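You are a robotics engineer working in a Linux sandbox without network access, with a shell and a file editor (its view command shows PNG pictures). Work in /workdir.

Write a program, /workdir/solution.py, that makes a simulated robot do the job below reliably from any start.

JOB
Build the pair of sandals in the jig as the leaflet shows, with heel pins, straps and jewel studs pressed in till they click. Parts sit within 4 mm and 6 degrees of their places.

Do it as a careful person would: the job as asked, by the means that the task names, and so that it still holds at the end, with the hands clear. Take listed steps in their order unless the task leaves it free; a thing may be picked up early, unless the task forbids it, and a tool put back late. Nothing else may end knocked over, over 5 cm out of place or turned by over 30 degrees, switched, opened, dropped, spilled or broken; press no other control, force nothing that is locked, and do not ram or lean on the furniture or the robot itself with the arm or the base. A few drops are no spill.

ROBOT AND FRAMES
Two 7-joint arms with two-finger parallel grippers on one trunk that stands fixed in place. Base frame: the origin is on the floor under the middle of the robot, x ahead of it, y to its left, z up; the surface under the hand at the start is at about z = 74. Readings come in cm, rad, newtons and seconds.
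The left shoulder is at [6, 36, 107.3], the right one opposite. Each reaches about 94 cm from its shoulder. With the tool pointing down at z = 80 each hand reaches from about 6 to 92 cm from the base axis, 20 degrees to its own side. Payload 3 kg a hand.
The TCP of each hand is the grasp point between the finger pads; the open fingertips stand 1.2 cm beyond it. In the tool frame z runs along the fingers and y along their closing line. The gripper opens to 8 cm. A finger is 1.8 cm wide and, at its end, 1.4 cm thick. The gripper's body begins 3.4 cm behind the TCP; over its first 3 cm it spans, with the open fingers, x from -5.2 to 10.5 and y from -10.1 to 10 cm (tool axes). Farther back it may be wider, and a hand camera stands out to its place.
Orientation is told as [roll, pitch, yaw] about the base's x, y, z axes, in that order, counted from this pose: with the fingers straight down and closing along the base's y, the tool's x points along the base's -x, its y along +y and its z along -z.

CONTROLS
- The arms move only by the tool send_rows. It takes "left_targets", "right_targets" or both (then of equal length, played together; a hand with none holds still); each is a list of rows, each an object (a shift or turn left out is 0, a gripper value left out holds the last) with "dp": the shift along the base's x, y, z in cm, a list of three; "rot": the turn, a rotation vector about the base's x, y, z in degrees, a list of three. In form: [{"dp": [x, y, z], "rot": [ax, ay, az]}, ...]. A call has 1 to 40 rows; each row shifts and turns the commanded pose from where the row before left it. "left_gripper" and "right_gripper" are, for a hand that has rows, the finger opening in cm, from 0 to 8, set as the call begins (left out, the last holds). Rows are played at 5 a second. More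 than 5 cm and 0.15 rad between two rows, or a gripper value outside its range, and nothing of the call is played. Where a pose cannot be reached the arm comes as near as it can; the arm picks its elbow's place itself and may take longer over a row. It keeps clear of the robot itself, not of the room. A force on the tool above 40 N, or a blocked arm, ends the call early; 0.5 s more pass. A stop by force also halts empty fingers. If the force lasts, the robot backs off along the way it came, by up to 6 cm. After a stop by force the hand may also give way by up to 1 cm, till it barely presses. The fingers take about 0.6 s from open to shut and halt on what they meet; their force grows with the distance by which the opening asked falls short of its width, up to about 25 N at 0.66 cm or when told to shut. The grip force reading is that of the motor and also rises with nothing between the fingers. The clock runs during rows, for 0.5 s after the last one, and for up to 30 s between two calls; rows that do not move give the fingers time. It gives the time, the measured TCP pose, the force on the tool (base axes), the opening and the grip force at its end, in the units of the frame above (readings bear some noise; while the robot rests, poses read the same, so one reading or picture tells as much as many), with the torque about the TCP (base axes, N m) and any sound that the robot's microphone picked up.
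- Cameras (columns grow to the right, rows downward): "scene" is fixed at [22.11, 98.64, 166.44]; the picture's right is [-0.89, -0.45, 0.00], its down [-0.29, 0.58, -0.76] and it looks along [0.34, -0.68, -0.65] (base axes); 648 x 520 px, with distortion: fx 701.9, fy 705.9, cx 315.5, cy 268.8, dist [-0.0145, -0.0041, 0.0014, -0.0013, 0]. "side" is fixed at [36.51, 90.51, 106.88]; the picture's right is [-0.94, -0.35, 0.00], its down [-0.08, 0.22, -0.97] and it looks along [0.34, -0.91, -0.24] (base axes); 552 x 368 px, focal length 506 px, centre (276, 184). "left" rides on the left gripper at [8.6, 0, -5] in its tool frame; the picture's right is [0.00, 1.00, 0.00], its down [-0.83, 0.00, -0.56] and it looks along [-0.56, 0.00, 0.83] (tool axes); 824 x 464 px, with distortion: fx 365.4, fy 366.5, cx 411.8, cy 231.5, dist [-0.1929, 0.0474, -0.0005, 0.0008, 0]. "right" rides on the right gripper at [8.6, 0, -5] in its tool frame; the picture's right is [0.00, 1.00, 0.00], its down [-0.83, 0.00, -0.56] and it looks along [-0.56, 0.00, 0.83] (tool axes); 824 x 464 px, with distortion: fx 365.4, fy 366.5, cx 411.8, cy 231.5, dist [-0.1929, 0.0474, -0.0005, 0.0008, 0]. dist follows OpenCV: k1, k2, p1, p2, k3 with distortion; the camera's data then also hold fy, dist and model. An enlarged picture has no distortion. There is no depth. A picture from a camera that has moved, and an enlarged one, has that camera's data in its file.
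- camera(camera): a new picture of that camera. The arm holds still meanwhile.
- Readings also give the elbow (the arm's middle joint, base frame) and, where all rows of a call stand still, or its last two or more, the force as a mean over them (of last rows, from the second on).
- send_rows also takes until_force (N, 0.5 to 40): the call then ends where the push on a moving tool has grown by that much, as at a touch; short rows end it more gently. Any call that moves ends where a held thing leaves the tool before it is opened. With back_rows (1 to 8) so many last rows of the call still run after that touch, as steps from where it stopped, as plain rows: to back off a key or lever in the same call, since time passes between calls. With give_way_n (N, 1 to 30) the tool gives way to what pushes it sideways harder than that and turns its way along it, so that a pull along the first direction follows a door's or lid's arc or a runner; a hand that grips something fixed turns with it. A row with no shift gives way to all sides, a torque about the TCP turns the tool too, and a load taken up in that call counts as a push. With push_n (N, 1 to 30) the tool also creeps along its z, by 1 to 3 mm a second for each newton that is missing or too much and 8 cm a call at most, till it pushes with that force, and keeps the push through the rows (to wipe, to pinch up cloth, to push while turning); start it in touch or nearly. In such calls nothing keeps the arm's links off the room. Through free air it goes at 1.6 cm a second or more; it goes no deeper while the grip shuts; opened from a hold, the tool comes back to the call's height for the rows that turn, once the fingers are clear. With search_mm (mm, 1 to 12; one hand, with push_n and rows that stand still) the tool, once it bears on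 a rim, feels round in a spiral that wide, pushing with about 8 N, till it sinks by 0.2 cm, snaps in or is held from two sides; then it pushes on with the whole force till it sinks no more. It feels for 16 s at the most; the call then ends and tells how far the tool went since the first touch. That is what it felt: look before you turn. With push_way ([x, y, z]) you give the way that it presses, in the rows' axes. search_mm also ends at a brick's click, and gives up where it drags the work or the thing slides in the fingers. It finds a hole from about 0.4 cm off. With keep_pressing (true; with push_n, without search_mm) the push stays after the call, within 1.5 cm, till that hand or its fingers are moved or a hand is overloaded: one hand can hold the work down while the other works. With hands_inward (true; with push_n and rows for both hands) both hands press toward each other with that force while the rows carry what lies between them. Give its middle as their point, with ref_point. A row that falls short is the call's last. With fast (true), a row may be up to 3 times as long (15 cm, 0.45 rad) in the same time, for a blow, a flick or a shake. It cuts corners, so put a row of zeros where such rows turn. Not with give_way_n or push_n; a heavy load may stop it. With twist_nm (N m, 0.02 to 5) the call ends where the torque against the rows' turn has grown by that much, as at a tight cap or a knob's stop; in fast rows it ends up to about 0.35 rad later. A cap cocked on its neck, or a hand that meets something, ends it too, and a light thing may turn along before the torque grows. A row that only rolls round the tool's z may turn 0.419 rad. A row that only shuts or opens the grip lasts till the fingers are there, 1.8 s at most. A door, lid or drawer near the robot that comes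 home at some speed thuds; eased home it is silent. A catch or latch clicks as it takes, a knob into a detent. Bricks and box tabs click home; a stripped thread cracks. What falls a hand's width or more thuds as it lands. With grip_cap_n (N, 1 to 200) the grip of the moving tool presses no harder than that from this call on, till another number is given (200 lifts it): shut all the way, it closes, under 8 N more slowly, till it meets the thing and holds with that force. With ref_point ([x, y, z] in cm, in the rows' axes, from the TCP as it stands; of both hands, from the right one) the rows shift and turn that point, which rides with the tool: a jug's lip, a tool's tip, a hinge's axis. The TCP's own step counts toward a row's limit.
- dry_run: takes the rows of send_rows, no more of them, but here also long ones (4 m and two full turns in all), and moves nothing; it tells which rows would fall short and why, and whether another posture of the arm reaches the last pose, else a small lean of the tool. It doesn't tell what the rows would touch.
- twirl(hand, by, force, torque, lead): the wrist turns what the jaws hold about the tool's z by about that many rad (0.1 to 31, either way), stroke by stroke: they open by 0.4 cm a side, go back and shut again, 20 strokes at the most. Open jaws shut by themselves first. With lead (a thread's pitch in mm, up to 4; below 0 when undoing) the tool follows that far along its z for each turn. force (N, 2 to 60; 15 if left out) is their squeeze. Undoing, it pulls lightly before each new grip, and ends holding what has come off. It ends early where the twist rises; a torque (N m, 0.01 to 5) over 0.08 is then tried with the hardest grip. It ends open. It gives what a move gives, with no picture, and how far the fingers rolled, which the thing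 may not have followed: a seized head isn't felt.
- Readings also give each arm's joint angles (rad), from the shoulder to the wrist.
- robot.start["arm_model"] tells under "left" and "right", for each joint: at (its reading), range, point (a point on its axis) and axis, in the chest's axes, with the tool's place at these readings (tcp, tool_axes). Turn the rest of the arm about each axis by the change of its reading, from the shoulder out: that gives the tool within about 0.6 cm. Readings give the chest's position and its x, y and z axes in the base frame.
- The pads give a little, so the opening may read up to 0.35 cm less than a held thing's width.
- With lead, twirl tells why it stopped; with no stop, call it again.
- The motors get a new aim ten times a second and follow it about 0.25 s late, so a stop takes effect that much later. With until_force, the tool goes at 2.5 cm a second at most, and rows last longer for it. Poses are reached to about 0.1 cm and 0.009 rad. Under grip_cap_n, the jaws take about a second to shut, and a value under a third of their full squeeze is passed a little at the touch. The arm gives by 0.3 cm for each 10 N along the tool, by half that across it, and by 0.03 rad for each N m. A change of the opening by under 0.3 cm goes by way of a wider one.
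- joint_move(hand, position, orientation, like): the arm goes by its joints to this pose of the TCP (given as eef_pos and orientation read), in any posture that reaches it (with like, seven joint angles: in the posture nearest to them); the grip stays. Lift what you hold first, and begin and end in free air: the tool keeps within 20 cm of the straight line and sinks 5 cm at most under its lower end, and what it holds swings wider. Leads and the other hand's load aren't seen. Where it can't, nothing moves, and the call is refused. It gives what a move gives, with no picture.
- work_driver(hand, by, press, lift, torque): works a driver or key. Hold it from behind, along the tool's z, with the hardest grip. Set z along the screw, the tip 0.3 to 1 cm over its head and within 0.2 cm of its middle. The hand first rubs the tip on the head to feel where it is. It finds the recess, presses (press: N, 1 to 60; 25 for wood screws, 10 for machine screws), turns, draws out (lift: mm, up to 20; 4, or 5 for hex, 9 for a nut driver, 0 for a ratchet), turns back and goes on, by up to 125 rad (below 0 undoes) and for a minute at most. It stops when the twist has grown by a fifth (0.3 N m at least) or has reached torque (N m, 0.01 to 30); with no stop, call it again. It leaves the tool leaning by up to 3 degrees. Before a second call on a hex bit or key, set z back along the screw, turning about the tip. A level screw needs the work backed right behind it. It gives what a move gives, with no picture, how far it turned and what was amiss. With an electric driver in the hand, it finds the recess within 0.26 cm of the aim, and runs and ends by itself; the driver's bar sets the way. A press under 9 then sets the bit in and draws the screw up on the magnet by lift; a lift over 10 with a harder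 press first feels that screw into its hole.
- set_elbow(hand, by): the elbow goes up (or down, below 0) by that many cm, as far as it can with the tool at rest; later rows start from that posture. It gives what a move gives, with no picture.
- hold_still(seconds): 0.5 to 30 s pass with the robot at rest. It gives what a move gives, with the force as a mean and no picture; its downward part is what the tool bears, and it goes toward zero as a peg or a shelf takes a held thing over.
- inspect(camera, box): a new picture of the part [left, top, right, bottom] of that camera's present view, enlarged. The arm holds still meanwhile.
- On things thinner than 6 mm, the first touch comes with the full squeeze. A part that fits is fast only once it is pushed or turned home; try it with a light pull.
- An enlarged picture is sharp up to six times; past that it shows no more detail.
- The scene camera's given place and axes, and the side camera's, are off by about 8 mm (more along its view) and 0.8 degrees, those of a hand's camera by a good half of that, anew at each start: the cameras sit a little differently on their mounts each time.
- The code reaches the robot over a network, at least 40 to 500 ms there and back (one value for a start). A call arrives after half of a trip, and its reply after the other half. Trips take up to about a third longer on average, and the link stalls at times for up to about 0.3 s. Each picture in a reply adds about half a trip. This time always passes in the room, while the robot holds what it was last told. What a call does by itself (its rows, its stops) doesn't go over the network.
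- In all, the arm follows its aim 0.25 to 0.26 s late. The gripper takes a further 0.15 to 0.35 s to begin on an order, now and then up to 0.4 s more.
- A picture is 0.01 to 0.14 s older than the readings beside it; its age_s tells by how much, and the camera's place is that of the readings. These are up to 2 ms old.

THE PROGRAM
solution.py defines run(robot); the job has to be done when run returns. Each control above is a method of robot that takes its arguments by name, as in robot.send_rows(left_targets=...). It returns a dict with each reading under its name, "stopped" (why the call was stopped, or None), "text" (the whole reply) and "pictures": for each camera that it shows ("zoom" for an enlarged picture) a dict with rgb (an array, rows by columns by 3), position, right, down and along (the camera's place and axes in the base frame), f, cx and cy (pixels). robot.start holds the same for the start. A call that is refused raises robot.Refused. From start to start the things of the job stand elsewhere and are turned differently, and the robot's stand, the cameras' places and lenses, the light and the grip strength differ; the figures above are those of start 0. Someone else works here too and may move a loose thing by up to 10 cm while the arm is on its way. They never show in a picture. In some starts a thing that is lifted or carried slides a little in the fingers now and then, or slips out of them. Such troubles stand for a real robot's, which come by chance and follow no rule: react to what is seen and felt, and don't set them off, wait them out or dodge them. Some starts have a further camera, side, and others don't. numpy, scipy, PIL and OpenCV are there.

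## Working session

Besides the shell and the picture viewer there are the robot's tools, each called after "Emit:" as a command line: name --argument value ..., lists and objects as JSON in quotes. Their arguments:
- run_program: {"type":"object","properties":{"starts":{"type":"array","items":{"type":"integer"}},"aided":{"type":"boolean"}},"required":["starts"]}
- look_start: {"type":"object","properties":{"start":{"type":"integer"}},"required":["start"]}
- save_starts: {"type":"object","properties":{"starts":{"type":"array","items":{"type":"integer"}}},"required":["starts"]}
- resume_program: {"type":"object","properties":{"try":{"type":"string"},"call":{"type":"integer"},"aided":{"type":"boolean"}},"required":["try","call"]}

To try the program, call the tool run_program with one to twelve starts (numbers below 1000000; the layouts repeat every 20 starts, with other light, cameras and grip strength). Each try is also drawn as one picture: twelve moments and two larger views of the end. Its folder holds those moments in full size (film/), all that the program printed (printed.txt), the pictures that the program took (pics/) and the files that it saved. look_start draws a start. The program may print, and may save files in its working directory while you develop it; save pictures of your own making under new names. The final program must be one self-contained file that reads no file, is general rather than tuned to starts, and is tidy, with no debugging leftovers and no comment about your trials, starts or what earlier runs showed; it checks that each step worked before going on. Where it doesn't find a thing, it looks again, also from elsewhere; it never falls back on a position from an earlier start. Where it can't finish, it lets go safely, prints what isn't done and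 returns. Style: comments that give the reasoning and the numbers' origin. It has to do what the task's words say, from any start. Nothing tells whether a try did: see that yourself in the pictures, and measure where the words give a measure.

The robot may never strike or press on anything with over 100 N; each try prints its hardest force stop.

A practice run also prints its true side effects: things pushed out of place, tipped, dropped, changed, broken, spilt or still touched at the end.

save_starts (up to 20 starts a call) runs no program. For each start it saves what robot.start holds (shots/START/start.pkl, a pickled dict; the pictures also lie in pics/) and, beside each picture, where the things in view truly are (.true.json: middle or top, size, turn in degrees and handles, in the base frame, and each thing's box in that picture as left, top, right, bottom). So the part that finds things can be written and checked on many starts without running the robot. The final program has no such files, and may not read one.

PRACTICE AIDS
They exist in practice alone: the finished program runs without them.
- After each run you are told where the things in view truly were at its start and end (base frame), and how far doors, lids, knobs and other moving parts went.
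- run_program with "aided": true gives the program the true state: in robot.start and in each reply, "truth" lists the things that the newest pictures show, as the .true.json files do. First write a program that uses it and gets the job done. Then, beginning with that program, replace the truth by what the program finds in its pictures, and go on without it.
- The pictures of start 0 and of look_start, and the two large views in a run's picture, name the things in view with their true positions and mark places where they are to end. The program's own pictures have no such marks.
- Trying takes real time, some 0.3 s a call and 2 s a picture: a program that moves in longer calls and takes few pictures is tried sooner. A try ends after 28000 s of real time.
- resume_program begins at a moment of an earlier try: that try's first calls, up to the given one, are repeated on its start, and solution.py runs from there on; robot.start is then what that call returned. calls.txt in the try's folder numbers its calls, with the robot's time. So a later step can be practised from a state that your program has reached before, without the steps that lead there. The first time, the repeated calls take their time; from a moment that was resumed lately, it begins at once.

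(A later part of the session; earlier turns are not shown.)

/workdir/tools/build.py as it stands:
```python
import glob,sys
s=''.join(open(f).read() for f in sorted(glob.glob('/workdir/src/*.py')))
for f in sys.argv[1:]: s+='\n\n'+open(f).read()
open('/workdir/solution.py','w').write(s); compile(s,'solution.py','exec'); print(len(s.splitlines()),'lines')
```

```bash
cd /workdir; cat src/d_search.py
```

```text
# ---------------------------------------------------------------- finding loose parts

HUES = ("black", "beige", "grey", "brown", "blue", "gold", "rim", "edge")
SEEN = 0.6      # the least score at which a part counts as seen; wrong readings score about 0.2 to 0.5
CLEAR = 0.76    # from this score on, no look-alike is to be feared
NARROWING = (0.8, 0.5, 0.3, 0.2, 0.12, 0.08)        # cm to each side of an edge in which a fit looks for it


class Ground:
    """Height of the highest thing at each spot of the table, in cells of 0.1 cm."""

    CELL, CORNER, SIZE = 0.1, np.array([-36.0, -72.0]), (920, 1440)

    def __init__(self, solids):
        self.heights, self.widened = np.zeros(self.SIZE, np.float32), {}
        layers = []
        for solid in solids:
            count = 1 if np.allclose(solid[0, :, :2], solid[-1, :, :2], atol=0.3) else 100
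            rings = np.linspace(solid[0], solid[-1], count + 1)
            layers += [(upper[0, 2], lower) for lower, upper in zip(rings, rings[1:])]
        for height, outline in sorted(layers, key=lambda layer: layer[0]):
            cv2.fillConvexPoly(self.heights, self.cells(outline)[:, ::-1].astype(np.int32), float(height))

    def bearing(self, parts):
        """This ground with parts lying on it."""
        other = copy.copy(self)
        other.heights, other.widened = self.heights.copy(), {}
        for part in parts:
            cloud = apply(part.at, part.shape.cloud)
            np.maximum.at(other.heights, tuple(self.cells(cloud).T), np.float32(cloud[:, 2]))
        return other

    def cells(self, points):
        return np.clip(((points[..., :2] - self.CORNER) / self.CELL + 0.5).astype(int), 0, np.array(self.SIZE) - 1)

    def at(self, points, within):
        """The greatest height within so many cm of each point, or the least if within is negative."""
        size = 2 * round(abs(within) / self.CELL) + 1
        if (within > 0, size) not in self.widened:
            disc = cv2.getStructuringElement(cv2.MORPH_ELLIPSE if size < 16 else cv2.MORPH_RECT, (size, size))
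            self.widened[within > 0, size] = (cv2.dilate if within > 0 else cv2.erode)(self.heights, disc)
        cells = self.cells(points)
        return self.widened[within > 0, size][cells[..., 0], cells[..., 1]]


def spins(shape, degrees=15):
    """The turns about its own axis after which a part is the same."""
    return [pose(rotation=turn(Z, spin)) for spin in np.arange(0, 360, max(360 / shape.symmetry, degrees))]


def twin(shape, at, like):
    """Of the poses in which a part looks the same, the one nearest to another pose."""
    if shape.symmetry == ROUND:
        return pose(at[:3, 3], align(like[:3, 2], at[:3, 2]) @ like[:3, :3])
    return max((at @ spin for spin in spins(shape)), key=lambda other: np.sum(other[:3, :3] * like[:3, :3]))


def stable(shape, down):
    """A part rests with this way down if tipping it 7 degrees to any side lifts its middle."""
    corners = shape.hull - shape.middle
    tipped = unit(down + 0.12 * ring(circle(0, 0, 1, 8), 0) @ align(Z, down).T)
    return (corners @ tipped.T).max(axis=0).min() > (corners @ down).max()


def stances(shape):
    """The ways in which a part can rest, as rotations from upright. Upright, as in a rack, comes first."""
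    corners, downs = shape.hull - shape.middle, [-Z]
    for down in sorted(ConvexHull(corners).equations[:, :3], key=lambda d: (corners @ d).max()):
        if stable(shape, down):
            if shape.symmetry == ROUND:
                down = np.array([np.hypot(*down[:2]), 0, down[2]])
            twins = [down, down * [-1, -1, 1]][:shape.symmetry]
            if min(angle(other, downs).min() for other in twins) > (12 if shape.radius > 5 else 30):
                downs.append(down)
    return [align(down, -Z) for down in downs]


class Template:
    """What the colour volume should hold round a part in one stance, measured from its anchor.

    Mostly the faces that look upward count: the steep ones of a shiny part mirror the bench. A fringe
    beside the part has to lack its colour, so that it doesn't match inside something larger. Polished
    steel may take on any colour, so there the upper edges count as much, and one of them is the anchor.
    A strap on its side shows its colour only on a thin rim, which is looked for with a halo round it.
    """

    def __init__(self, shape, stance, count):
        skin = shape.skin @ stance.T
        hues = np.array([HUES.index(c) for c in shape.colours])[shape.skin_solid]
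        up = (shape.skin_normal @ stance.T)[:, 2]
        if (up > 0.3).mean() < 0.1 and "grey" in shape.paint:
            hues, up = np.where(hues == HUES.index("grey"), HUES.index("rim"), hues), np.where(up > 0.3, up, -1)
        weight = np.cumsum(np.maximum(up + 0.25, 0) ** 2)
        inner = np.searchsorted(weight, (np.arange(count) + 0.5) / count * weight[-1])
        around = (skin[inner][:, None] + ring(circle(0, 0, 0.9, 6), 0)).reshape(-1, 3)
        outer = np.nonzero(cKDTree(skin[:, :2]).query(around[:, :2])[0] > 0.55)[0]
        outer = outer[np.linspace(0, len(outer) - 1, count // 2).astype(int)]
        points, self.hues = np.r_[skin[inner], around[outer]], np.r_[hues[inner], hues[inner[outer // 6]]]
        self.weights = np.float32([1 / count] * count + [-1 / count] * len(outer))
        self.hue = np.bincount(hues[inner]).argmax()
        if shape.polished:
            upper = shape.edge[shape.sharp & (np.maximum(shape.normal1 @ stance[2], shape.normal2 @ stance[2]) > 0.5)]
            upper = upper[np.linspace(0, len(upper) - 1, count).astype(int)] @ stance.T
            self.hue = HUES.index("edge")
            points, self.hues = np.r_[points, upper], np.r_[self.hues, [self.hue] * count]
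            self.hues[count:count + len(outer)] = self.hue
            self.weights = np.r_[self.weights * np.repeat([0.3, 1], [count, len(outer)]), [0.7 / count] * count]
        own = points[(self.hues == self.hue) & (self.weights > 0)]
        anchor = own[np.linalg.norm(own - own.mean(axis=0), axis=1).argmin()]
        self.points, self.height, self.part = points - anchor, anchor[2] - skin[:, 2].min(), pose(-anchor, stance)


STANCES = {name: stances(shape) for name, shape in SHAPES.items()}
PROPPED = {"shank": [turn(Y, degrees) for degrees in (-32, 14, 28, 180, 142)]}      # it often leans on a rack
TEMPLATES = {name: [(Template(shape, s, 36), Template(shape, s, 140)) for s in STANCES[name] + PROPPED.get(name, [])]
             for name, shape in SHAPES.items()}


class Volume:
    """For each colour and each spot over the table: 1 if all views show that colour there, -1 if all
    show bare bench. Another part's colour counts as 0, for that part may only stand in front, and so
    does whatever the bench or a known part accounts for."""

    CELL, SPARE = 0.35, 12      # spare layers below and above keep a template's points inside

    def __init__(self, views, low, high, bench, known):
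        self.low = np.array([low[0], low[1], -self.SPARE * self.CELL])
        rows, columns = np.ceil((np.array(high) - low) / self.CELL).astype(int)
        heights = np.arange(0, 8.5, self.CELL)
        total = np.zeros((3, len(heights), rows, columns, 3), np.float32)
        for view in views:
            votes, tops = self.votes(view, bench, known)
            thirds = [np.ascontiguousarray(third) for third in np.split(votes, 3, axis=2)]
            lens = np.array([[view.f, 0, view.cx], [0, view.f, view.cy], [0, 0, 3]]) / 3 @ view.pose[:3, :3].T
            for layer, height in enumerate(heights):
                plane = lens @ np.c_[Y * self.CELL, X * self.CELL, np.r_[low, height] - view.pose[:3, 3]]
                for sums, third in zip(total, thirds):
                    sums[layer] += cv2.warpPerspective(cv2.copyTo(third, np.uint8(tops < height + 0.5)), plane,
                                                       (columns, rows), flags=cv2.WARP_INVERSE_MAP | cv2.INTER_LINEAR)
        total = np.concatenate(np.moveaxis(total, -1, 1))
        self.values = np.zeros((len(HUES), len(heights) + 2 * self.SPARE, rows, columns), np.float32)
        self.values[:, :self.SPARE - 1] = -1
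        self.values[:, self.SPARE:-self.SPARE] = total[:-1] / np.maximum(total[-1], 1.5 * 255)
        # Edges are thin, so they get a halo by which a rough guess can find them.
        self.values[-1] = (self.values[-1] + ndimage.maximum_filter(self.values[-1], (5, 3, 3))) / 2
        self.strides = np.array([columns, 1, rows * columns])

    def votes(self, view, bench, known):
        """For every third pixel the colours' chances and its worth, and the height of the fixed thing there."""
        scale = 0.8 * view.f / view.pose[2, 3]
        margin = int(0.5 * scale) + 3
        if view.votes is None:
            depths, clutter = view.depths(bench.triangles), view.depths(mesh(bench.clutter))
            rays = view.rays(np.moveaxis(np.indices(depths.shape)[::-1], 0, -1) * 3)
            tops = view.pose[2, 3] + rays[..., 2] / (rays @ view.pose[:3, 2]) * depths
            # A far view is coarse, and the leaflets' drawings have every colour of the kit.
            plain = ~ndimage.binary_dilation((clutter <= depths) & (clutter < 500), iterations=2)
            worth = np.clip(-30 * rays[..., 2] / view.pose[2, 3], 0, 1.2) * (rays[..., 2] < -0.2) * plain * view.valid[::3, ::3]
            bare = np.float32(view.coat(("green", "jig", "wood")))
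            steps = view.steps(scale, self.CELL) * 510 - 255
            steps[view.cover(list(BENCH.corners[np.unique(BENCH.ends[BENCH.sharp], axis=0)]) + MARKINGS, margin) & (steps > -40)] = -40
            rim = 2 * np.float32(cv2.dilate(view.coat(("grey",)), np.ones((int(0.6 * scale) | 1,) * 2))) - 255
            coats = [view.coat((hue,)) - bare for hue in HUES[:-2]] + [rim, steps, np.full_like(bare, 255)]
            view.votes = np.float32(np.stack([cv2.blur(c, (3, 3))[::3, ::3] * worth for c in coats], axis=-1)), tops
        votes = view.votes[0].copy()
        for part in known:
            cover = view.cover([apply(part.at, part.shape.hull)], margin)[::3, ::3]
            if part.shape.paint == ("black",):      # steel that lies on it stands out all the same
                cover &= votes[..., HUES.index("grey")] < 0.4 * votes[..., -1]
            for hue in map(HUES.index, part.shape.paint + ("rim", "edge")):
                votes[cover, hue] = np.minimum(votes[cover, hue], -0.15 * votes[cover, -1])
        return votes, view.votes[1]

    def cells(self, offsets):
        return np.rint(offsets / self.CELL).astype(np.int32) @ self.strides

    def match(self, template, cells):
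        return self.values.take(cells + template.hues * self.values[0].size, mode="clip") @ template.weights

    def seeds(self, hue, spacing):
        """The spot that has a colour most clearly, out of each small block that has it at all."""
        layer, row, column = np.nonzero(self.values[hue] > 0.25)
        spots = (np.c_[row, column, layer] * self.CELL + self.low)[np.argsort(-self.values[hue, layer, row, column])]
        return spots[np.unique(np.floor(spots / spacing) @ [1, 1e3, 1e6], return_index=True)[1]]

    def guesses(self, name, ground, most):
        """Likely poses of a part: every turn of every stance at every spot of its colour, then refined."""
        shape, rough = SHAPES[name], []
        for number, (coarse, fine) in enumerate(TEMPLATES[name]):
            spots = self.seeds(coarse.hue, 1.05 if shape.radius > 8 else 0.7)
            lowest, give = spots[:, 2] - coarse.height, 0.5 + 0.2 * shape.radius
            spots = spots[(lowest > -give) & (lowest < ground.at(spots, min(shape.radius, 6)) + give) & (ground.at(spots, 0) < 11)]
            span = 360 / shape.symmetry if abs(coarse.part[2, 2]) > 0.99 else 360
            turns = Rotation.from_rotvec(np.outer(np.arange(0, span, min(30, 60 / shape.radius)), Z), degrees=True).as_matrix()
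            cells = self.cells(spots - self.low)[:, None]
            scores = np.array([self.match(coarse, cells + self.cells(coarse.points @ t.T)) for t in turns])
            best = [np.unravel_index(flat, scores.shape) for flat in np.argsort(-scores.ravel())[:300]]
            rough += [(scores[t, s], pose(spots[s], turns[t]) @ fine.part, number) for t, s in best if scores[t, s] > 0.1]
        refined = [(*self.refine(shape, TEMPLATES[name][number][1], at), number)
                   for _, at, number in varied(shape, rough, 1.2, 3 * most)]
        return [at for score, at, _ in varied(shape, refined, 0.6, most) if score > 0.2]

    def refine(self, shape, template, at):
        """Climbs to the best match nearby: tries small moves at random and follows the best tenth."""
        at, random = at @ inverse(template.part), np.random.default_rng(0)
        for size in (1, 1, 0.8, 0.6, 0.45, 0.3):
            steps = random.normal(size=(90, 6)) * size * np.r_[0.3, 0.3, 0.3, [min(0.2, 0.9 / shape.radius)] * 3]
            turns = Rotation.from_rotvec(steps[:, 3:]).as_matrix() @ at[:3, :3]
            points = template.points @ turns.transpose(0, 2, 1) + (at[:3, 3] + steps[:, :3])[:, None]
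            scores = self.match(template, self.cells(points - self.low))
            best = np.argsort(-scores)[:8]
            at = twisted(at, steps[best].mean(axis=0), at[:3, 3])
        return scores[best].mean(), at @ template.part


def apart(shape, a, b):
    """How far a part's ends lie apart in two poses (b may be many); turns that look alike don't count."""
    ends = np.c_[shape.centre + np.r_[np.eye(3), -np.eye(3)] * shape.radius * 0.7, np.ones(6)].T
    ends = ends[:, 2::3] if shape.symmetry == ROUND else ends
    twins = [ends, ends * [[-1], [-1], [1], [1]]][:shape.symmetry]
    return np.min([np.linalg.norm(a @ ends - b @ other, axis=-2).mean(axis=-1) for other in twins], axis=0)


def varied(shape, guesses, distance, most):
    """The best of these (score, pose, stance) that lie apart from one another.

    Some places and stances match more easily than others, so each counts less once it has had a turn.
    """
    if not guesses:
        return []
    scores, poses, numbers = (np.array(column) for column in zip(*guesses))
    middles, kept = (poses @ np.r_[shape.centre, 1])[:, :2], []
    while len(kept) < most and np.isfinite(scores.max()):
        best = scores.argmax()
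        kept.append(guesses[best])
        near, alike = np.linalg.norm(middles - middles[best], axis=1) < 1 + shape.radius / 2, numbers == numbers[best]
        scores = np.where(apart(shape, poses[best], poses) > distance, scores - near * (0.05 + 0.06 * alike), -np.inf)
    return kept


def settled(name, at, ground):
    """The pose in which a part would rest on level ground, if it is within 25 degrees of one."""
    shape, down = SHAPES[name], -at[2, :3]
    downs = np.array([-stance[2] @ spin[:3, :3].T for stance in STANCES[name] for spin in spins(shape, 5)])
    nearest = downs[angle(downs, down).argmin()]
    if angle(nearest, down) > 25:
        return None
    middle = apply(at, shape.centre)
    at = pose(middle, align(at[:3, :3] @ nearest, -Z)) @ shifted(at, -middle)
    points = apply(at, shape.points)
    return shifted(at, -Z * np.clip((points[:, 2] - ground.at(points, 0)).min(), -0.6, 0.6))


def painted(shape, at, views, blockers):
    """The share of a part's visible, upward faces that the views show in the part's own colours.

    Polished steel may show any colour, but where it is black it is only a sole's empty groove.
    """
    shown = weight = 0.0
    some = np.s_[::max(1, len(shape.skin) // 150)]
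    normals = shape.skin_normal[some] @ at[:3, :3].T
    points = apply(at, shape.skin[some]) + 0.03 * normals
    for view in views:
        facing = dots(normals, unit(view.pose[:3, 3] - points))
        index = np.nonzero((facing > 0.2) & view.shows(points))[0]
        if len(index):
            index = index[~view.hides(points[index], np.concatenate([apply(at, shape.triangles), *blockers]))]
            worth = facing[index] * np.maximum(normals[index, 2] + 0.25, 0.1) ** 2
            coat = 255 - view.coat(("black",)) if shape.polished else view.coat(shape.paint)
            shown += worth @ view.look_up(coat, view.project(points[index])) / 255
            weight += worth.sum()
    return shown / max(weight, 1e-6)


def best_views(shape, at, views, blockers, most):
    """The views that show most of a part, and largest."""
    points = apply(at, shape.skin[::max(1, len(shape.skin) // 24)]) + 0.15 * Z
    worth = []
    for view in views:
        shown = points[view.shows(points)]
        clear = (~view.hides(shown, np.concatenate(blockers))).sum() / len(points) if len(shown) else 0
        worth.append(clear ** 2 * min(view.f / np.linalg.norm(points[0] - view.pose[:3, 3]), 40) * (clear > 0.3))
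    return [views[i] for i in np.argsort(worth)[::-1][:most] if worth[i] > 0]


class Part:
    """One part of the kit where it was last seen, with the share of its outline that was found there."""

    def __init__(self, name, at, score=0, views=()):
        self.name, self.shape, self.at, self.score, self.views = name, SHAPES[name], at, score, list(views)
        self.fitted = self.examined = False
        self.laid = 0           # how often it has been laid aside
        self.checks = 0         # how often it has been checked in a seat since it was put there
        self.failures = []      # the grips that went wrong on it

    def doubt(self):
        """It may have moved, so it is to be looked at again before it is handled."""
        self.score, self.examined = 0, False

    def adopt(self, reading):
        self.name, self.shape, self.at, self.score, self.views = reading.name, reading.shape, reading.at, reading.score, reading.views

    def points(self):
        return apply(self.at, self.shape.points)

    def triangles(self):
        return apply(self.at, self.shape.triangles)

    def centre(self):
        return apply(self.at, self.shape.centre)

    def overlaps(self, other):
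        """Whether one of the two takes up room of the other, as two readings of one thing do."""
        far = np.linalg.norm(self.centre() - other.centre()) > self.shape.radius + other.shape.radius
        if far or set(self.shape.paint).isdisjoint(other.shape.paint):
            return False
        a, b = self.points(), other.points()
        return max((cKDTree(a).query(b)[0] < 0.3).mean(), (cKDTree(b).query(a)[0] < 0.3).mean()) > 0.17


def look_alikes(part, wanted):
    """Other readings of the same blob: the part turned end for end or over, and its sister part."""
    sisters = {"left": "right", "right": "left", "tall": "low", "low": "tall"}
    first, *rest = part.name.split()
    names = {part.name, " ".join([sisters.get(first, first)] + rest)}
    slope = turn(Y, np.degrees(np.arctan(-np.polyfit(*part.shape.skin[:, ::2].T, 1)[0])) * (part.shape.radius > 5))
    half_turns = [np.eye(3)] + [turn(axis, 180) for axis in slope.T][:1 if part.shape.symmetry > 1 else 3]
    slides = (0, -1.2, 1.2) if part.shape.polished else (0,)        # its long, straight edges fit at any of these
    if part.shape.radius < 1.5:        # all but a ball, so any stance may be the true one
        return [(part.name, pose(part.centre(), turn(Z, heading) @ stance) @ pose(-part.shape.centre))
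                for stance in STANCES[part.name] for heading in range(0, 360, 360 if abs(stance[2, 2]) > 0.99 else 60)]
    return [(name, part.at @ pose(part.shape.middle + slide * slope[:, 0], half) @ pose(-SHAPES[name].middle))
            for name in sorted(names & set(wanted)) for half in half_turns for slide in slides]


class Bench:
    """What is known of the work place, in the bench's frame."""

    def __init__(self):
        self.parts, self.phantoms = [], []      # phantoms: finds that a closer look didn't bear out
        self.put_up(leaflet(-25, 25))

    def put_up(self, stand):
        self.clutter = CLUTTER + [stand]
        self.triangles, self.bare = mesh(JIG + WOOD + self.clutter), Ground(JIG + STEEL + WOOD + self.clutter)
        self.solid = Ground(JIG + BOARDS + RESTS + self.clutter)        # less the holders, whose holes a part may stand in

    def find_leaflet(self, views):
        """The leaflet behind the jig isn't fixed to the racks; till it is found it is taken to be wider."""
        known = slack((0.7, 0.7, 0.01), (0.01, 0.01, 2))
        at, score, _ = max((fit(LEAFLET, pose((0, y, 0)), views, NARROWING[:5], known, [mesh(WOOD)])
                            for y in np.arange(-4.8, 5, 1.2)), key=lambda found: found[1])
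        if score > 0.4:        # where it really stands it scores 0.6 to 0.8
            self.put_up(apply(at, leaflet(-21.3, 21.3, 0.4)))

    def missing(self):
        return list((collections.Counter(KIT) - collections.Counter(part.name for part in self.parts)).elements())

    def others(self, *parts):
        return [p for p in self.parts if p not in parts]

    def blockers(self, parts, near):
        """Triangles of the fixed things, and of those parts that are close enough to hide this point.

        The parts are taken as 0.15 cm lower, so that a sole doesn't hide what lies in its groove.
        """
        return [self.triangles] + [p.triangles() - 0.15 * Z for p in parts if np.linalg.norm(p.centre() - near) < p.shape.radius + 12]

    def judge(self, name, at, views, others, ground, tilt=15):
        """Fits a guess to the pictures. It scores less if it has the wrong colour, floats or sinks in."""
        shape = SHAPES[name]
        blockers = self.blockers(others, apply(at, shape.centre))
        views = best_views(shape, at, views, blockers, 4)
        if len(views) < 2:
            return Part(name, at, 0, views)
        at, edges, visible = fit(shape, at, views, NARROWING, slack(0.6, (tilt, tilt, 15)), blockers)
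        points = apply(at, shape.points)
        floats, sinks = (points[:, 2] - ground.at(points, 0.3)).min(), (self.solid.at(points, -0.5) - points[:, 2]).max()
        rests = np.interp(max(floats, sinks), [0.25, 1], [1, 0.5])
        colour = np.interp(painted(shape, at, views, blockers), [0.2, 0.55], [0.5, 1])
        return Part(name, at, edges * rests * colour * np.interp(visible, [0.2, 0.6], [0.6, 1]), views)

    def best_reading(self, find, readings, views, others, ground):
        """Tries other readings of a find; one that rests on level ground is the likelier."""
        scored = [(find.score, find)]
        for name, at in readings:
            level = settled(name, at, ground)
            tries = [(0.04, level, 0.3)] * (level is not None) + [(0, at, 15)] * bool(level is None or SHAPES[name].radius > 4)
            for bonus, start, tilt in tries:
                part = self.judge(name, start, views, others, ground, tilt)
                scored.append((part.score + bonus, part))
        return max(scored, key=lambda reading: reading[0])[1]

    def read_again(self, part, views, thorough=False):
        """A new reading of a known part; a thorough one also weighs its look-alikes."""
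        others = self.others(part)
        ground, names = self.bare.bearing(others), self.missing() + [part.name]
        find = self.judge(part.name, part.at, views, others, ground)
        readings = look_alikes(find, names) if thorough else [(find.name, find.at)]
        return self.best_reading(find, readings, views, others, ground)

    def search(self, views, low, high):
        """Adds the missing parts that lie between two corners, the clearest first, and returns the doubtful finds.

        What is found is taken out of the colour volume, so that fainter things stand out in the next pass.
        """
        def new(find):
            return find.name in self.missing() and not any(map(find.overlaps, self.parts)) and not any(
                p.name == find.name and apart(p.shape, p.at, find.at) < 1 for p in self.phantoms)

        explained, finds = None, []
        for needed, most in ((CLEAR, 2), (0.68, 5), (SEEN, 12)):
            wanted = self.missing()
            if wanted and explained != len(self.parts):
                explained, volume = len(self.parts), Volume(views, low, high, self, self.parts)
                ground = self.bare.bearing(self.parts)
            finds = [self.judge(name, at, views, self.parts, ground) for name in sorted(set(wanted))
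                     for at in volume.guesses(name, ground, most + wanted.count(name))]
            finds.sort(key=lambda p: -p.score)
            for find in finds:
                if find.score > needed - 0.22 and new(find):
                    best = self.best_reading(find, look_alikes(find, self.missing()), views, self.parts, ground)
                    if best.score > needed and new(best):
                        self.parts.append(best)
        return list(filter(new, finds))
```

```bash
cd /workdir; python tools/build.py; cp solution.py /workdir/safe_solution.py; cat src/a_base.py src/b_models.py
```

```text
2648 lines
import collections
import copy
import functools
import itertools

import cv2
import numpy as np
from scipy import ndimage
from scipy.spatial import ConvexHull, cKDTree
from scipy.spatial.transform import Rotation

X, Y, Z = np.eye(3)
HANDS = ("left", "right")
SIDE = {"left": 1, "right": -1}
ROUND = 360     # the symmetry of a turned part


# ---------------------------------------------------------------- poses (4 x 4, cm)

def turn(axis, degrees):
    """Rotation matrix about an axis."""
    return Rotation.from_rotvec(unit(axis) * np.radians(degrees)).as_matrix()


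def pose(position=(0, 0, 0), rotation=np.eye(3)):
    result = np.eye(4)
    result[:3, :3], result[:3, 3] = rotation, position
    return result


def inverse(a):
    return pose(-a[:3, :3].T @ a[:3, 3], a[:3, :3].T)


def apply(a, points):
    return np.asarray(points) @ a[:3, :3].T + a[:3, 3]


def shifted(a, by):
    return pose(a[:3, 3] + by, a[:3, :3])


def twisted(a, twist, about):
    """The pose shifted by twist[:3] and turned by the rotation vector twist[3:] about a point."""
    rotation = Rotation.from_rotvec(twist[3:]).as_matrix()
    return pose(about + twist[:3] - rotation @ about, rotation) @ a


def unit(v):
    v = np.asarray(v, float)
    return v / np.maximum(np.linalg.norm(v, axis=-1, keepdims=True), 1e-12)


def dots(a, b):
    return np.einsum("...i,...i", a, b)


def turn_between(a, b):
    """Rotation vector (rad, outer axes) that takes pose a's axes to pose b's."""
    return Rotation.from_matrix(b[:3, :3] @ a[:3, :3].T).as_rotvec()


def angle(a, b):
    """Degrees between two directions."""
    return np.degrees(np.arccos(np.clip(dots(unit(a), unit(b)), -1, 1)))


def align(a, b):
    """The smallest rotation that takes direction a to direction b."""
    axis = np.cross(a, b)
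    if np.linalg.norm(axis) < 1e-9:
        axis = np.cross(a, X if abs(unit(a)[0]) < 0.9 else Y)
    return turn(axis, angle(a, b))


def blend(a, b, share):
    """The pose that lies this share of the straight way from a to b."""
    rotation = Rotation.from_rotvec(turn_between(a, b) * share).as_matrix()
    return pose(a[:3, 3] + (b[:3, 3] - a[:3, 3]) * share, rotation @ a[:3, :3])


# ---------------------------------------------------------------- shapes
# A solid is a stack of rings, an array (rings, corners, 3), closed at both ends.

def ring(outline, z):
    return np.c_[outline, np.full(len(outline), z)]


def circle(x, y, radius, corners=14):
    a = np.arange(corners) * 2 * np.pi / corners
    return np.c_[x + radius * np.cos(a), y + radius * np.sin(a)]


def rectangle(x0, x1, y0, y1):
    return np.array([[x0, y0], [x1, y0], [x1, y1], [x0, y1]], float)


def box(x0, x1, y0, y1, z0, z1):
    return np.array([ring(rectangle(x0, x1, y0, y1), z) for z in (z0, z1)])


def lathe(x, y, profile, corners=14):
    """A round solid from (radius, z) pairs."""
    return np.array([ring(circle(x, y, r, corners), z) for r, z in profile])


def slab(stations, thickness):
    """A bent plate from rows of x, right edge's y, left edge's y and the underside's z."""
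    return np.array([[[x, y0, z], [x, y1, z], [x, y1, z + thickness], [x, y0, z + thickness]]
                     for x, y0, y1, z in stations])


def mirrored(solids):
    return [s * [1, -1, 1] for s in solids]


def triangles_of(solid):
    """Corner numbers of a solid's triangles, wound so that their normals point outward."""
    count, k = solid.shape[:2]
    faces = [(0, j + 1, j) for j in range(1, k - 1)]
    faces += [tuple((count - 1) * k + np.array([0, j, j + 1])) for j in range(1, k - 1)]
    for i, j in itertools.product(range(count - 1), range(k)):
        a, b = i * k + j, i * k + (j + 1) % k
        faces += [(a, b, b + k), (a, b + k, a + k)]
    faces = np.array(faces)
    volume = np.linalg.det(solid.reshape(-1, 3)[faces]).sum()
    return faces if volume > 0 else faces[:, ::-1]


def mesh(solids):
    return np.concatenate([s.reshape(-1, 3)[triangles_of(s)] for s in solids])


def scatter(triangles, spacing):
    """Points spread over triangles by a low-discrepancy sequence, and the triangle that each lies on."""
    a, b, c = triangles.transpose(1, 0, 2)
    areas = np.cumsum(np.linalg.norm(np.cross(b - a, c - a), axis=1) / 2)
    which = np.searchsorted(areas, np.arange(spacing ** 2 / 2, areas[-1], spacing ** 2))
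    uv = np.outer(np.arange(len(which)), [0.754878, 0.569840]) % 1
    uv = np.where(uv.sum(axis=1, keepdims=True) > 1, 1 - uv, uv)
    return a[which] + (b - a)[which] * uv[:, :1] + (c - a)[which] * uv[:, 1:], which


class Shape:
    """A rigid thing: triangles, sample points along its edges, and sample points on its skin.

    marks are closed lines drawn on a face (rims of holes and slots), each with that face's normal.
    colours names one colour for each solid. symmetry counts the turns about z that look alike.
    """

    def __init__(self, solids, marks=(), colours=(), step=0.2, symmetry=1, polished=False):
        self.solids, self.colours, self.symmetry, self.polished = solids, colours, symmetry, polished
        self.paint = tuple(sorted(set(colours)))
        corners, faces, owner = [], [], []
        for number, solid in enumerate(solids):
            own = triangles_of(solid)
            faces += list(own + len(corners))
            owner += [number] * len(own)
            corners += list(solid.reshape(-1, 3))
        self.triangles = np.array(corners)[np.array(faces)]
        a, b, c = self.triangles.transpose(1, 0, 2)
        normals = unit(np.cross(b - a, c - a))
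        self.centre = (np.min(corners, axis=0) + np.max(corners, axis=0)) / 2
        self.radius = np.linalg.norm(corners - self.centre, axis=1).max()
        self.hull = np.array(corners)[ConvexHull(corners).vertices]

        sides = {}
        for face, normal in zip(faces, normals):
            for i in range(3):
                sides.setdefault(tuple(sorted((face[i], face[i - 1]))), []).append(normal)
        edges = [(*ends, *n) for ends, n in sides.items() if n[0] @ n[1] < 0.9995]
        for line, normal in marks:
            first, k = len(corners), len(line)
            edges += [(first + i, first + (i + 1) % k, normal, normal) for i in range(k)]
            corners += list(line)
        self.corners = np.array(corners)
        ends = np.array([e[:2] for e in edges])
        lengths = np.linalg.norm(np.diff(self.corners[ends], axis=1)[:, 0], axis=1)
        counts = np.maximum(1, np.round(lengths / step)).astype(int)
        which = np.repeat(np.arange(len(edges)), counts)
        self.ends, self.share = ends[which], np.concatenate([(np.arange(n) + 0.5) / n for n in counts])
        start, run = self.corners[self.ends[:, 0]], np.diff(self.corners[self.ends], axis=1)[:, 0]
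        self.edge = start + run * self.share[:, None]
        self.tangent = unit(run)
        self.length = (lengths / counts)[which]
        self.normal1, self.normal2 = (np.array([e[i] for e in edges], float)[which] for i in (2, 3))
        agree = dots(self.normal1, self.normal2)
        self.mark = agree > 0.9999
        self.sharp = (agree < 0.55) | self.mark             # a crease of over 57 degrees, or a mark

        self.skin, which = scatter(self.triangles, 1.5 * step)
        self.skin_normal, self.skin_solid = normals[which], np.array(owner)[which]
        self.middle = self.skin.mean(axis=0)
        self.points = np.vstack([self.skin, self.edge[self.sharp][::2], self.hull])

    def cloud(self):
        """Points close enough together to leave no gap in a map of 0.1 cm cells."""
        return np.vstack([scatter(self.triangles, 0.1)[0], self.edge, self.hull])


# ---------------------------------------------------------------- colours
# Mean and spread of log(red / green), log(green / blue) and log brightness, sampled from pictures
# of the kit after scaling each picture so that the wood has the mean given here.

COLOURS = {
    "green": ((-0.26, 0.19, 4.6), (0.04, 0.03, 0.3)),
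    "jig": ((-0.115, 0.13, 4.75), (0.03, 0.025, 0.25)),
    "wood": ((0.21, 0.42, 4.7), (0.04, 0.055, 0.35)),
    "black": ((0.06, 0.07, 3.8), (0.05, 0.045, 0.27)),
    "beige": ((0.16, 0.23, 5.05), (0.028, 0.035, 0.2)),
    "grey": ((0.055, 0.11, 4.78), (0.05, 0.055, 0.33)),
    "brown": ((0.37, 0.31, 4.15), (0.06, 0.05, 0.3)),
    "blue": ((-0.48, -0.42, 4.45), (0.18, 0.18, 0.35)),
    "gold": ((0.05, 0.65, 4.15), (0.15, 0.16, 0.4)),
}


# ---------------------------------------------------------------- the kit
# All sizes were measured in enlarged pictures of the kit, to about 0.02 cm. Each part's frame has x
# toward the toe and z up, and its origin on the face that it sits on: on the pin's axis for the
# heel stack, between the tabs for a strap.

def pegs(z, height):
    return [lathe(x, 0, [(0.3, z), (0.3, z + height - 0.37), (0.09, z + height)], 10) for x in (-1.2, 1.2)]


def holes(z, radius=0.34):
    """The rims of the pin's hole and the pegs' holes, on the underside and at this height."""
    return [(ring(circle(x, 0, r), height), normal) for x, r in ((0, 0.29), (-1.2, radius), (1.2, radius))
            for height, normal in ((z, Z), (0, -Z))]


def heel_outline(length, width):
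    half = np.array([[-2.3, 0.29], [-2.16, 0.87], [-1.64, 1.42], [-0.88, 1.73], [0, 1.8], [0.88, 1.73], [1.7, 1.36]])
    return np.r_[half * [1, -1], half[::-1]] * [length, width]


# The left sole: x, inner edge, outer edge, underside. The footbed is 0.05 cm narrower on each side.
SOLE = np.array([
    [-2.8, -0.58, 0.58, 0], [-2.5, -1.3, 1.3, 0], [-1.8, -2.09, 2.09, 0], [-0.6, -2.7, 2.7, 0],
    [1.0, -2.77, 2.77, 0], [2.4, -2.79, 2.8, 0], [3.6, -2.6, 2.85, -0.28], [6.2, -1.92, 3.09, -1.93],
    [9.0, -2.84, 3.56, -3.68], [10.5, -3.5, 3.76, -4], [12.0, -3.9, 3.9, -4], [13.85, -3.89, 3.89, -4],
    [15.95, -3.59, 3.59, -4], [17.75, -3.3, 2.45, -4], [19.0, -3.06, 1.0, -4], [19.65, -2.76, -0.15, -4],
    [19.8, -2.36, -0.85, -4]])
SLOTS = {"tall strap": (11.9, 3.15), "low strap": (15.9, 2.8)}
# Half of each strap's outer face as (y, z), from the foot of a leg to the crown.
ARCH = {"tall strap": np.array([[3.28, 0], [3.47, 1.5], [3.06, 2.9], [2.2, 4.06], [1.04, 4.6]]),
        "low strap": np.array([[2.93, 0], [3.08, 0.92], [2.73, 1.84], [1.93, 2.58], [0.93, 2.88]])}
BAND = {"tall strap": 2.4, "low strap": 1.8}


def arch_height(x):
    return np.interp(x, SOLE[:, 0], SOLE[:, 3])


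def plate(side, thickness, inset, marks, colour):
    stations = SOLE + [0, inset, -inset, 0]
    if side < 0:
        stations = stations[:, [0, 2, 1, 3]] * [1, -1, -1, 1]
    slots = [(ring(rectangle(x - 0.75, x + 0.75, s * y - 0.19, s * y + 0.19), thickness - 4), Z)
             for x, y in SLOTS.values() for s in (1, -1)]
    return Shape([slab(stations, thickness)], marks + slots, [colour], step=0.3)


def sole(side):
    x = np.array([-2.15, 2.4, 3.6, 6.2, 8.55])
    groove = np.c_[x, np.full(5, -0.9), arch_height(x) + 0.6]
    return plate(side, 0.6, 0, [(np.r_[groove, groove[::-1] * [1, -1, 1]], Z)] + holes(0.4), "black")


def strap(name):
    outer = np.r_[ARCH[name], ARCH[name][::-1] * [-1, 1]]
    n = unit(np.diff(outer, axis=0))[:, ::-1] * [-1, 1]
    inner = outer + 0.25 * np.r_[n[:1], (n[1:] + n[:-1]) / (1 + dots(n[1:], n[:-1]))[:, None], n[-1:]]
    w, y = BAND[name] / 2, SLOTS[name][1]
    band = np.array([[[-w, *a], [w, *a], [w, *b], [-w, *b]] for a, b in zip(outer, inner)])
    tab = np.array([ring(rectangle(-a, a, y - b, y + b), z)
                    for a, b, z in ((0.55, 0.04, -0.92), (0.69, 0.125, -0.62), (0.69, 0.125, 0))])
    marks = [(ring(circle(0, 0, 0.27), 4.6), Z)] if name == "tall strap" else []
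    return Shape([band, tab] + mirrored([tab]), marks, ["grey", "black", "black"], symmetry=2)


SHAPES = {
    "heel tip": Shape([np.array([ring(heel_outline(1, 1), z) for z in (0, 0.6)])] + pegs(0.6, 1.2),
                      holes(0.6)[:2], ["black"] * 3, step=0.15),
    "heel": Shape([np.array([ring(heel_outline(1, 1), 0), ring(heel_outline(1.055, 1.09), 1.7),
                             ring(heel_outline(1.18, 1.42), 3.4)])] + pegs(3.4, 1.03),
                  [hole for i, hole in enumerate(holes(3.4)) if i not in (2, 4)], ["grey", "black", "black"]),
    "left sole": sole(1),
    "right sole": sole(-1),
    "shank": Shape([slab([(x, -0.75, 0.75, arch_height(x)) for x in (-1.95, 2.4, 3.6, 6.2, 8.35)], 0.16)],
                   holes(0.16, 0.35), ["grey"], polished=True),
    "left footbed": plate(1, 0.5, 0.05, holes(0.5), "beige"),
    "right footbed": plate(-1, 0.5, 0.05, holes(0.5), "beige"),
    "pin": Shape([lathe(0, 0, [(1.7, 0), (1.66, 0.32), (1.46, 0.42)], 20),
                  lathe(0, 0, [(0.04, -4.73), (0.25, -4.3), (0.25, 0)], 10)],
                 colours=["brown", "grey"], step=0.15, symmetry=ROUND),
    "tall strap": strap("tall strap"),
    "low strap": strap("low strap"),
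    "stud": Shape([lathe(0, 0, [(0.99, 0), (1.0, 0.52), (0.88, 0.64)], 20),
                   lathe(0, 0, [(0.8, 0.64), (0.47, 1.03)], 10),
                   lathe(0, 0, [(0.15, -0.58), (0.22, -0.4), (0.22, 0)], 8)],
                  colours=["gold", "blue", "gold"], step=0.12, symmetry=ROUND),
}
KIT = [name for name in SHAPES for _ in range(1 if name.split()[0] in HANDS else 2)]


# ---------------------------------------------------------------- the bench
# The jig and the two racks that are fixed beside it. The origin is on the table, midway between the
# two heel nests; x runs toward the toes.

JIG_TOP = 0.8
NEST = 5.0      # y of the left nest


def bench_solids():
    top = JIG_TOP
    rails = [box(-2.72, -2.39, NEST - 0.98, NEST + 0.98, top, top + 0.3),
             box(1.83, 2.16, NEST - 1.18, NEST + 1.18, top, top + 0.3)]
    rails += [box(-0.75, 0.75, y - 0.16, y + 0.16, top, top + 0.3) for y in (NEST - 2.06, NEST + 2.06)]
    stops = [lathe(x, y, [(0.3, top), (0.3, top + 0.62), (0.12, top + 0.88)], 8)
             for x, y in ((13, 9.3), (13, 0.7), (20.2, 3.5))]
    bolts = [lathe(x, 9.2, [(0.45, top), (0.45, top + 0.18)], 6) for x in (-2.6, 20)]
    boards = [box(-2.8, 19.97, 11.5, 37.8, 0, 0.4), box(20.03, 22.4, 11.5, 34.5, 0, 0.4),
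              box(22.44, 31.68, 1.2, 34.5, 0, 0.4)]
    rests = [box(-2.4, 1.8, 12.5, 37.1, 0.4, 5), box(13.2, 17.2, 12.5, 31.5, 0.4, 1), box(7.2, 8.2, 34.6, 37, 0.4, 2.4)]
    holders = [box(20.4, 22, 32.8, 34.4, 0.4, 2), box(23.1, 25.7, 22.8, 30.8, 0.4, 1.6),
               box(28.5, 31.1, 22.8, 30.8, 0.4, 1.6), box(26.2, 28.2, 17.4, 19.4, 0.4, 5.4)]
    return [solids + mirrored(solids) for solids in (rails + stops + bolts, boards, rests, holders)]


STEEL, BOARDS, RESTS, HOLDERS = bench_solids()
JIG, WOOD = [box(-3.55, 20.95, -10.16, 10.16, 0, JIG_TOP)], BOARDS + RESTS + HOLDERS
BENCH = Shape(JIG + STEEL + WOOD, colours=["wood"], step=0.4)
# The jig's lettering and the holders' tops with their holes: edges there aren't a part's.
MARKINGS = [ring(rectangle(12, 14, side * 2.2, side * 7.8), JIG_TOP) for side in (1, -1)] + [solid[1] for solid in HOLDERS]


def leaflet(y0, y1, spare=1.0):
    """The room taken by a leaflet that leans back on its stand, 29 cm high, with so many cm to spare at its foot."""
    return np.array([ring(rectangle(x, 52, y0, y1), z) for x, z in ((32.5 - spare, 0), (47.3, 29))])


LEAFLET = Shape([np.array([ring(rectangle(x, x + 0.1, -21, 21), z) for x, z in ((32.5, 0), (47.5, 29))]),
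                 box(32.5, 52, -21, 21, 0, 0.1)], colours=["grey"] * 2, step=0.5)


# What stands round the racks and has to be left alone: the wall, the leaflets, the holders and the wooden sole
# of another kit on the left, and a heap of cloth on the right.
CLUTTER = [box(51.5, 56, -110, 90, 0, 60), leaflet(49, 90), leaflet(-110, -69),
           box(1.6, 8.9, 42.8, 46.5, 0, 3), box(1.1, 9.5, 43.2, 46, 0, 4.45), box(0.9, 9.7, 49.1, 52.9, 0, 6.2),
           box(15, 24, 46.8, 72, 0, 2),
           box(11, 22, -51, -46.3, 0, 4.5), box(8, 34, -85, -51, 0, 12)]


# ---------------------------------------------------------------- the hand (tool frame)

TOOL_DOWN = np.diag([-1.0, 1, -1])
CAMERA = pose((8.6, 0, -5), np.c_[Y, unit([-0.8265, 0, -0.5629]), unit([-0.5629, 0, 0.8265])])
FINGERTIP = 1.25


def finger_solids(opening):
    """Each finger as its pad, the plate behind the pad, and the slanting shaft."""
    profile = ((0.88, -0.5), (0.88, 0.98), (0.55, FINGERTIP))
    pad, backing = (np.array([ring(rectangle(-w, w, a, b), z) for w, z in profile]) for a, b in ((0, 0.9), (0.9, 1.4)))
    shaft = np.array([ring(rectangle(-w, w, a, b), z) for w, a, b, z in (
        (1.1, 1.1, 2.6, -3.4), (1.1, 1.71, 2.55, -2.4), (0.88, 0.82, 1.51, -0.5))])
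    one = [s + [0, opening / 2, 0] for s in (pad, backing, shaft)]
    return one + mirrored(one)
```

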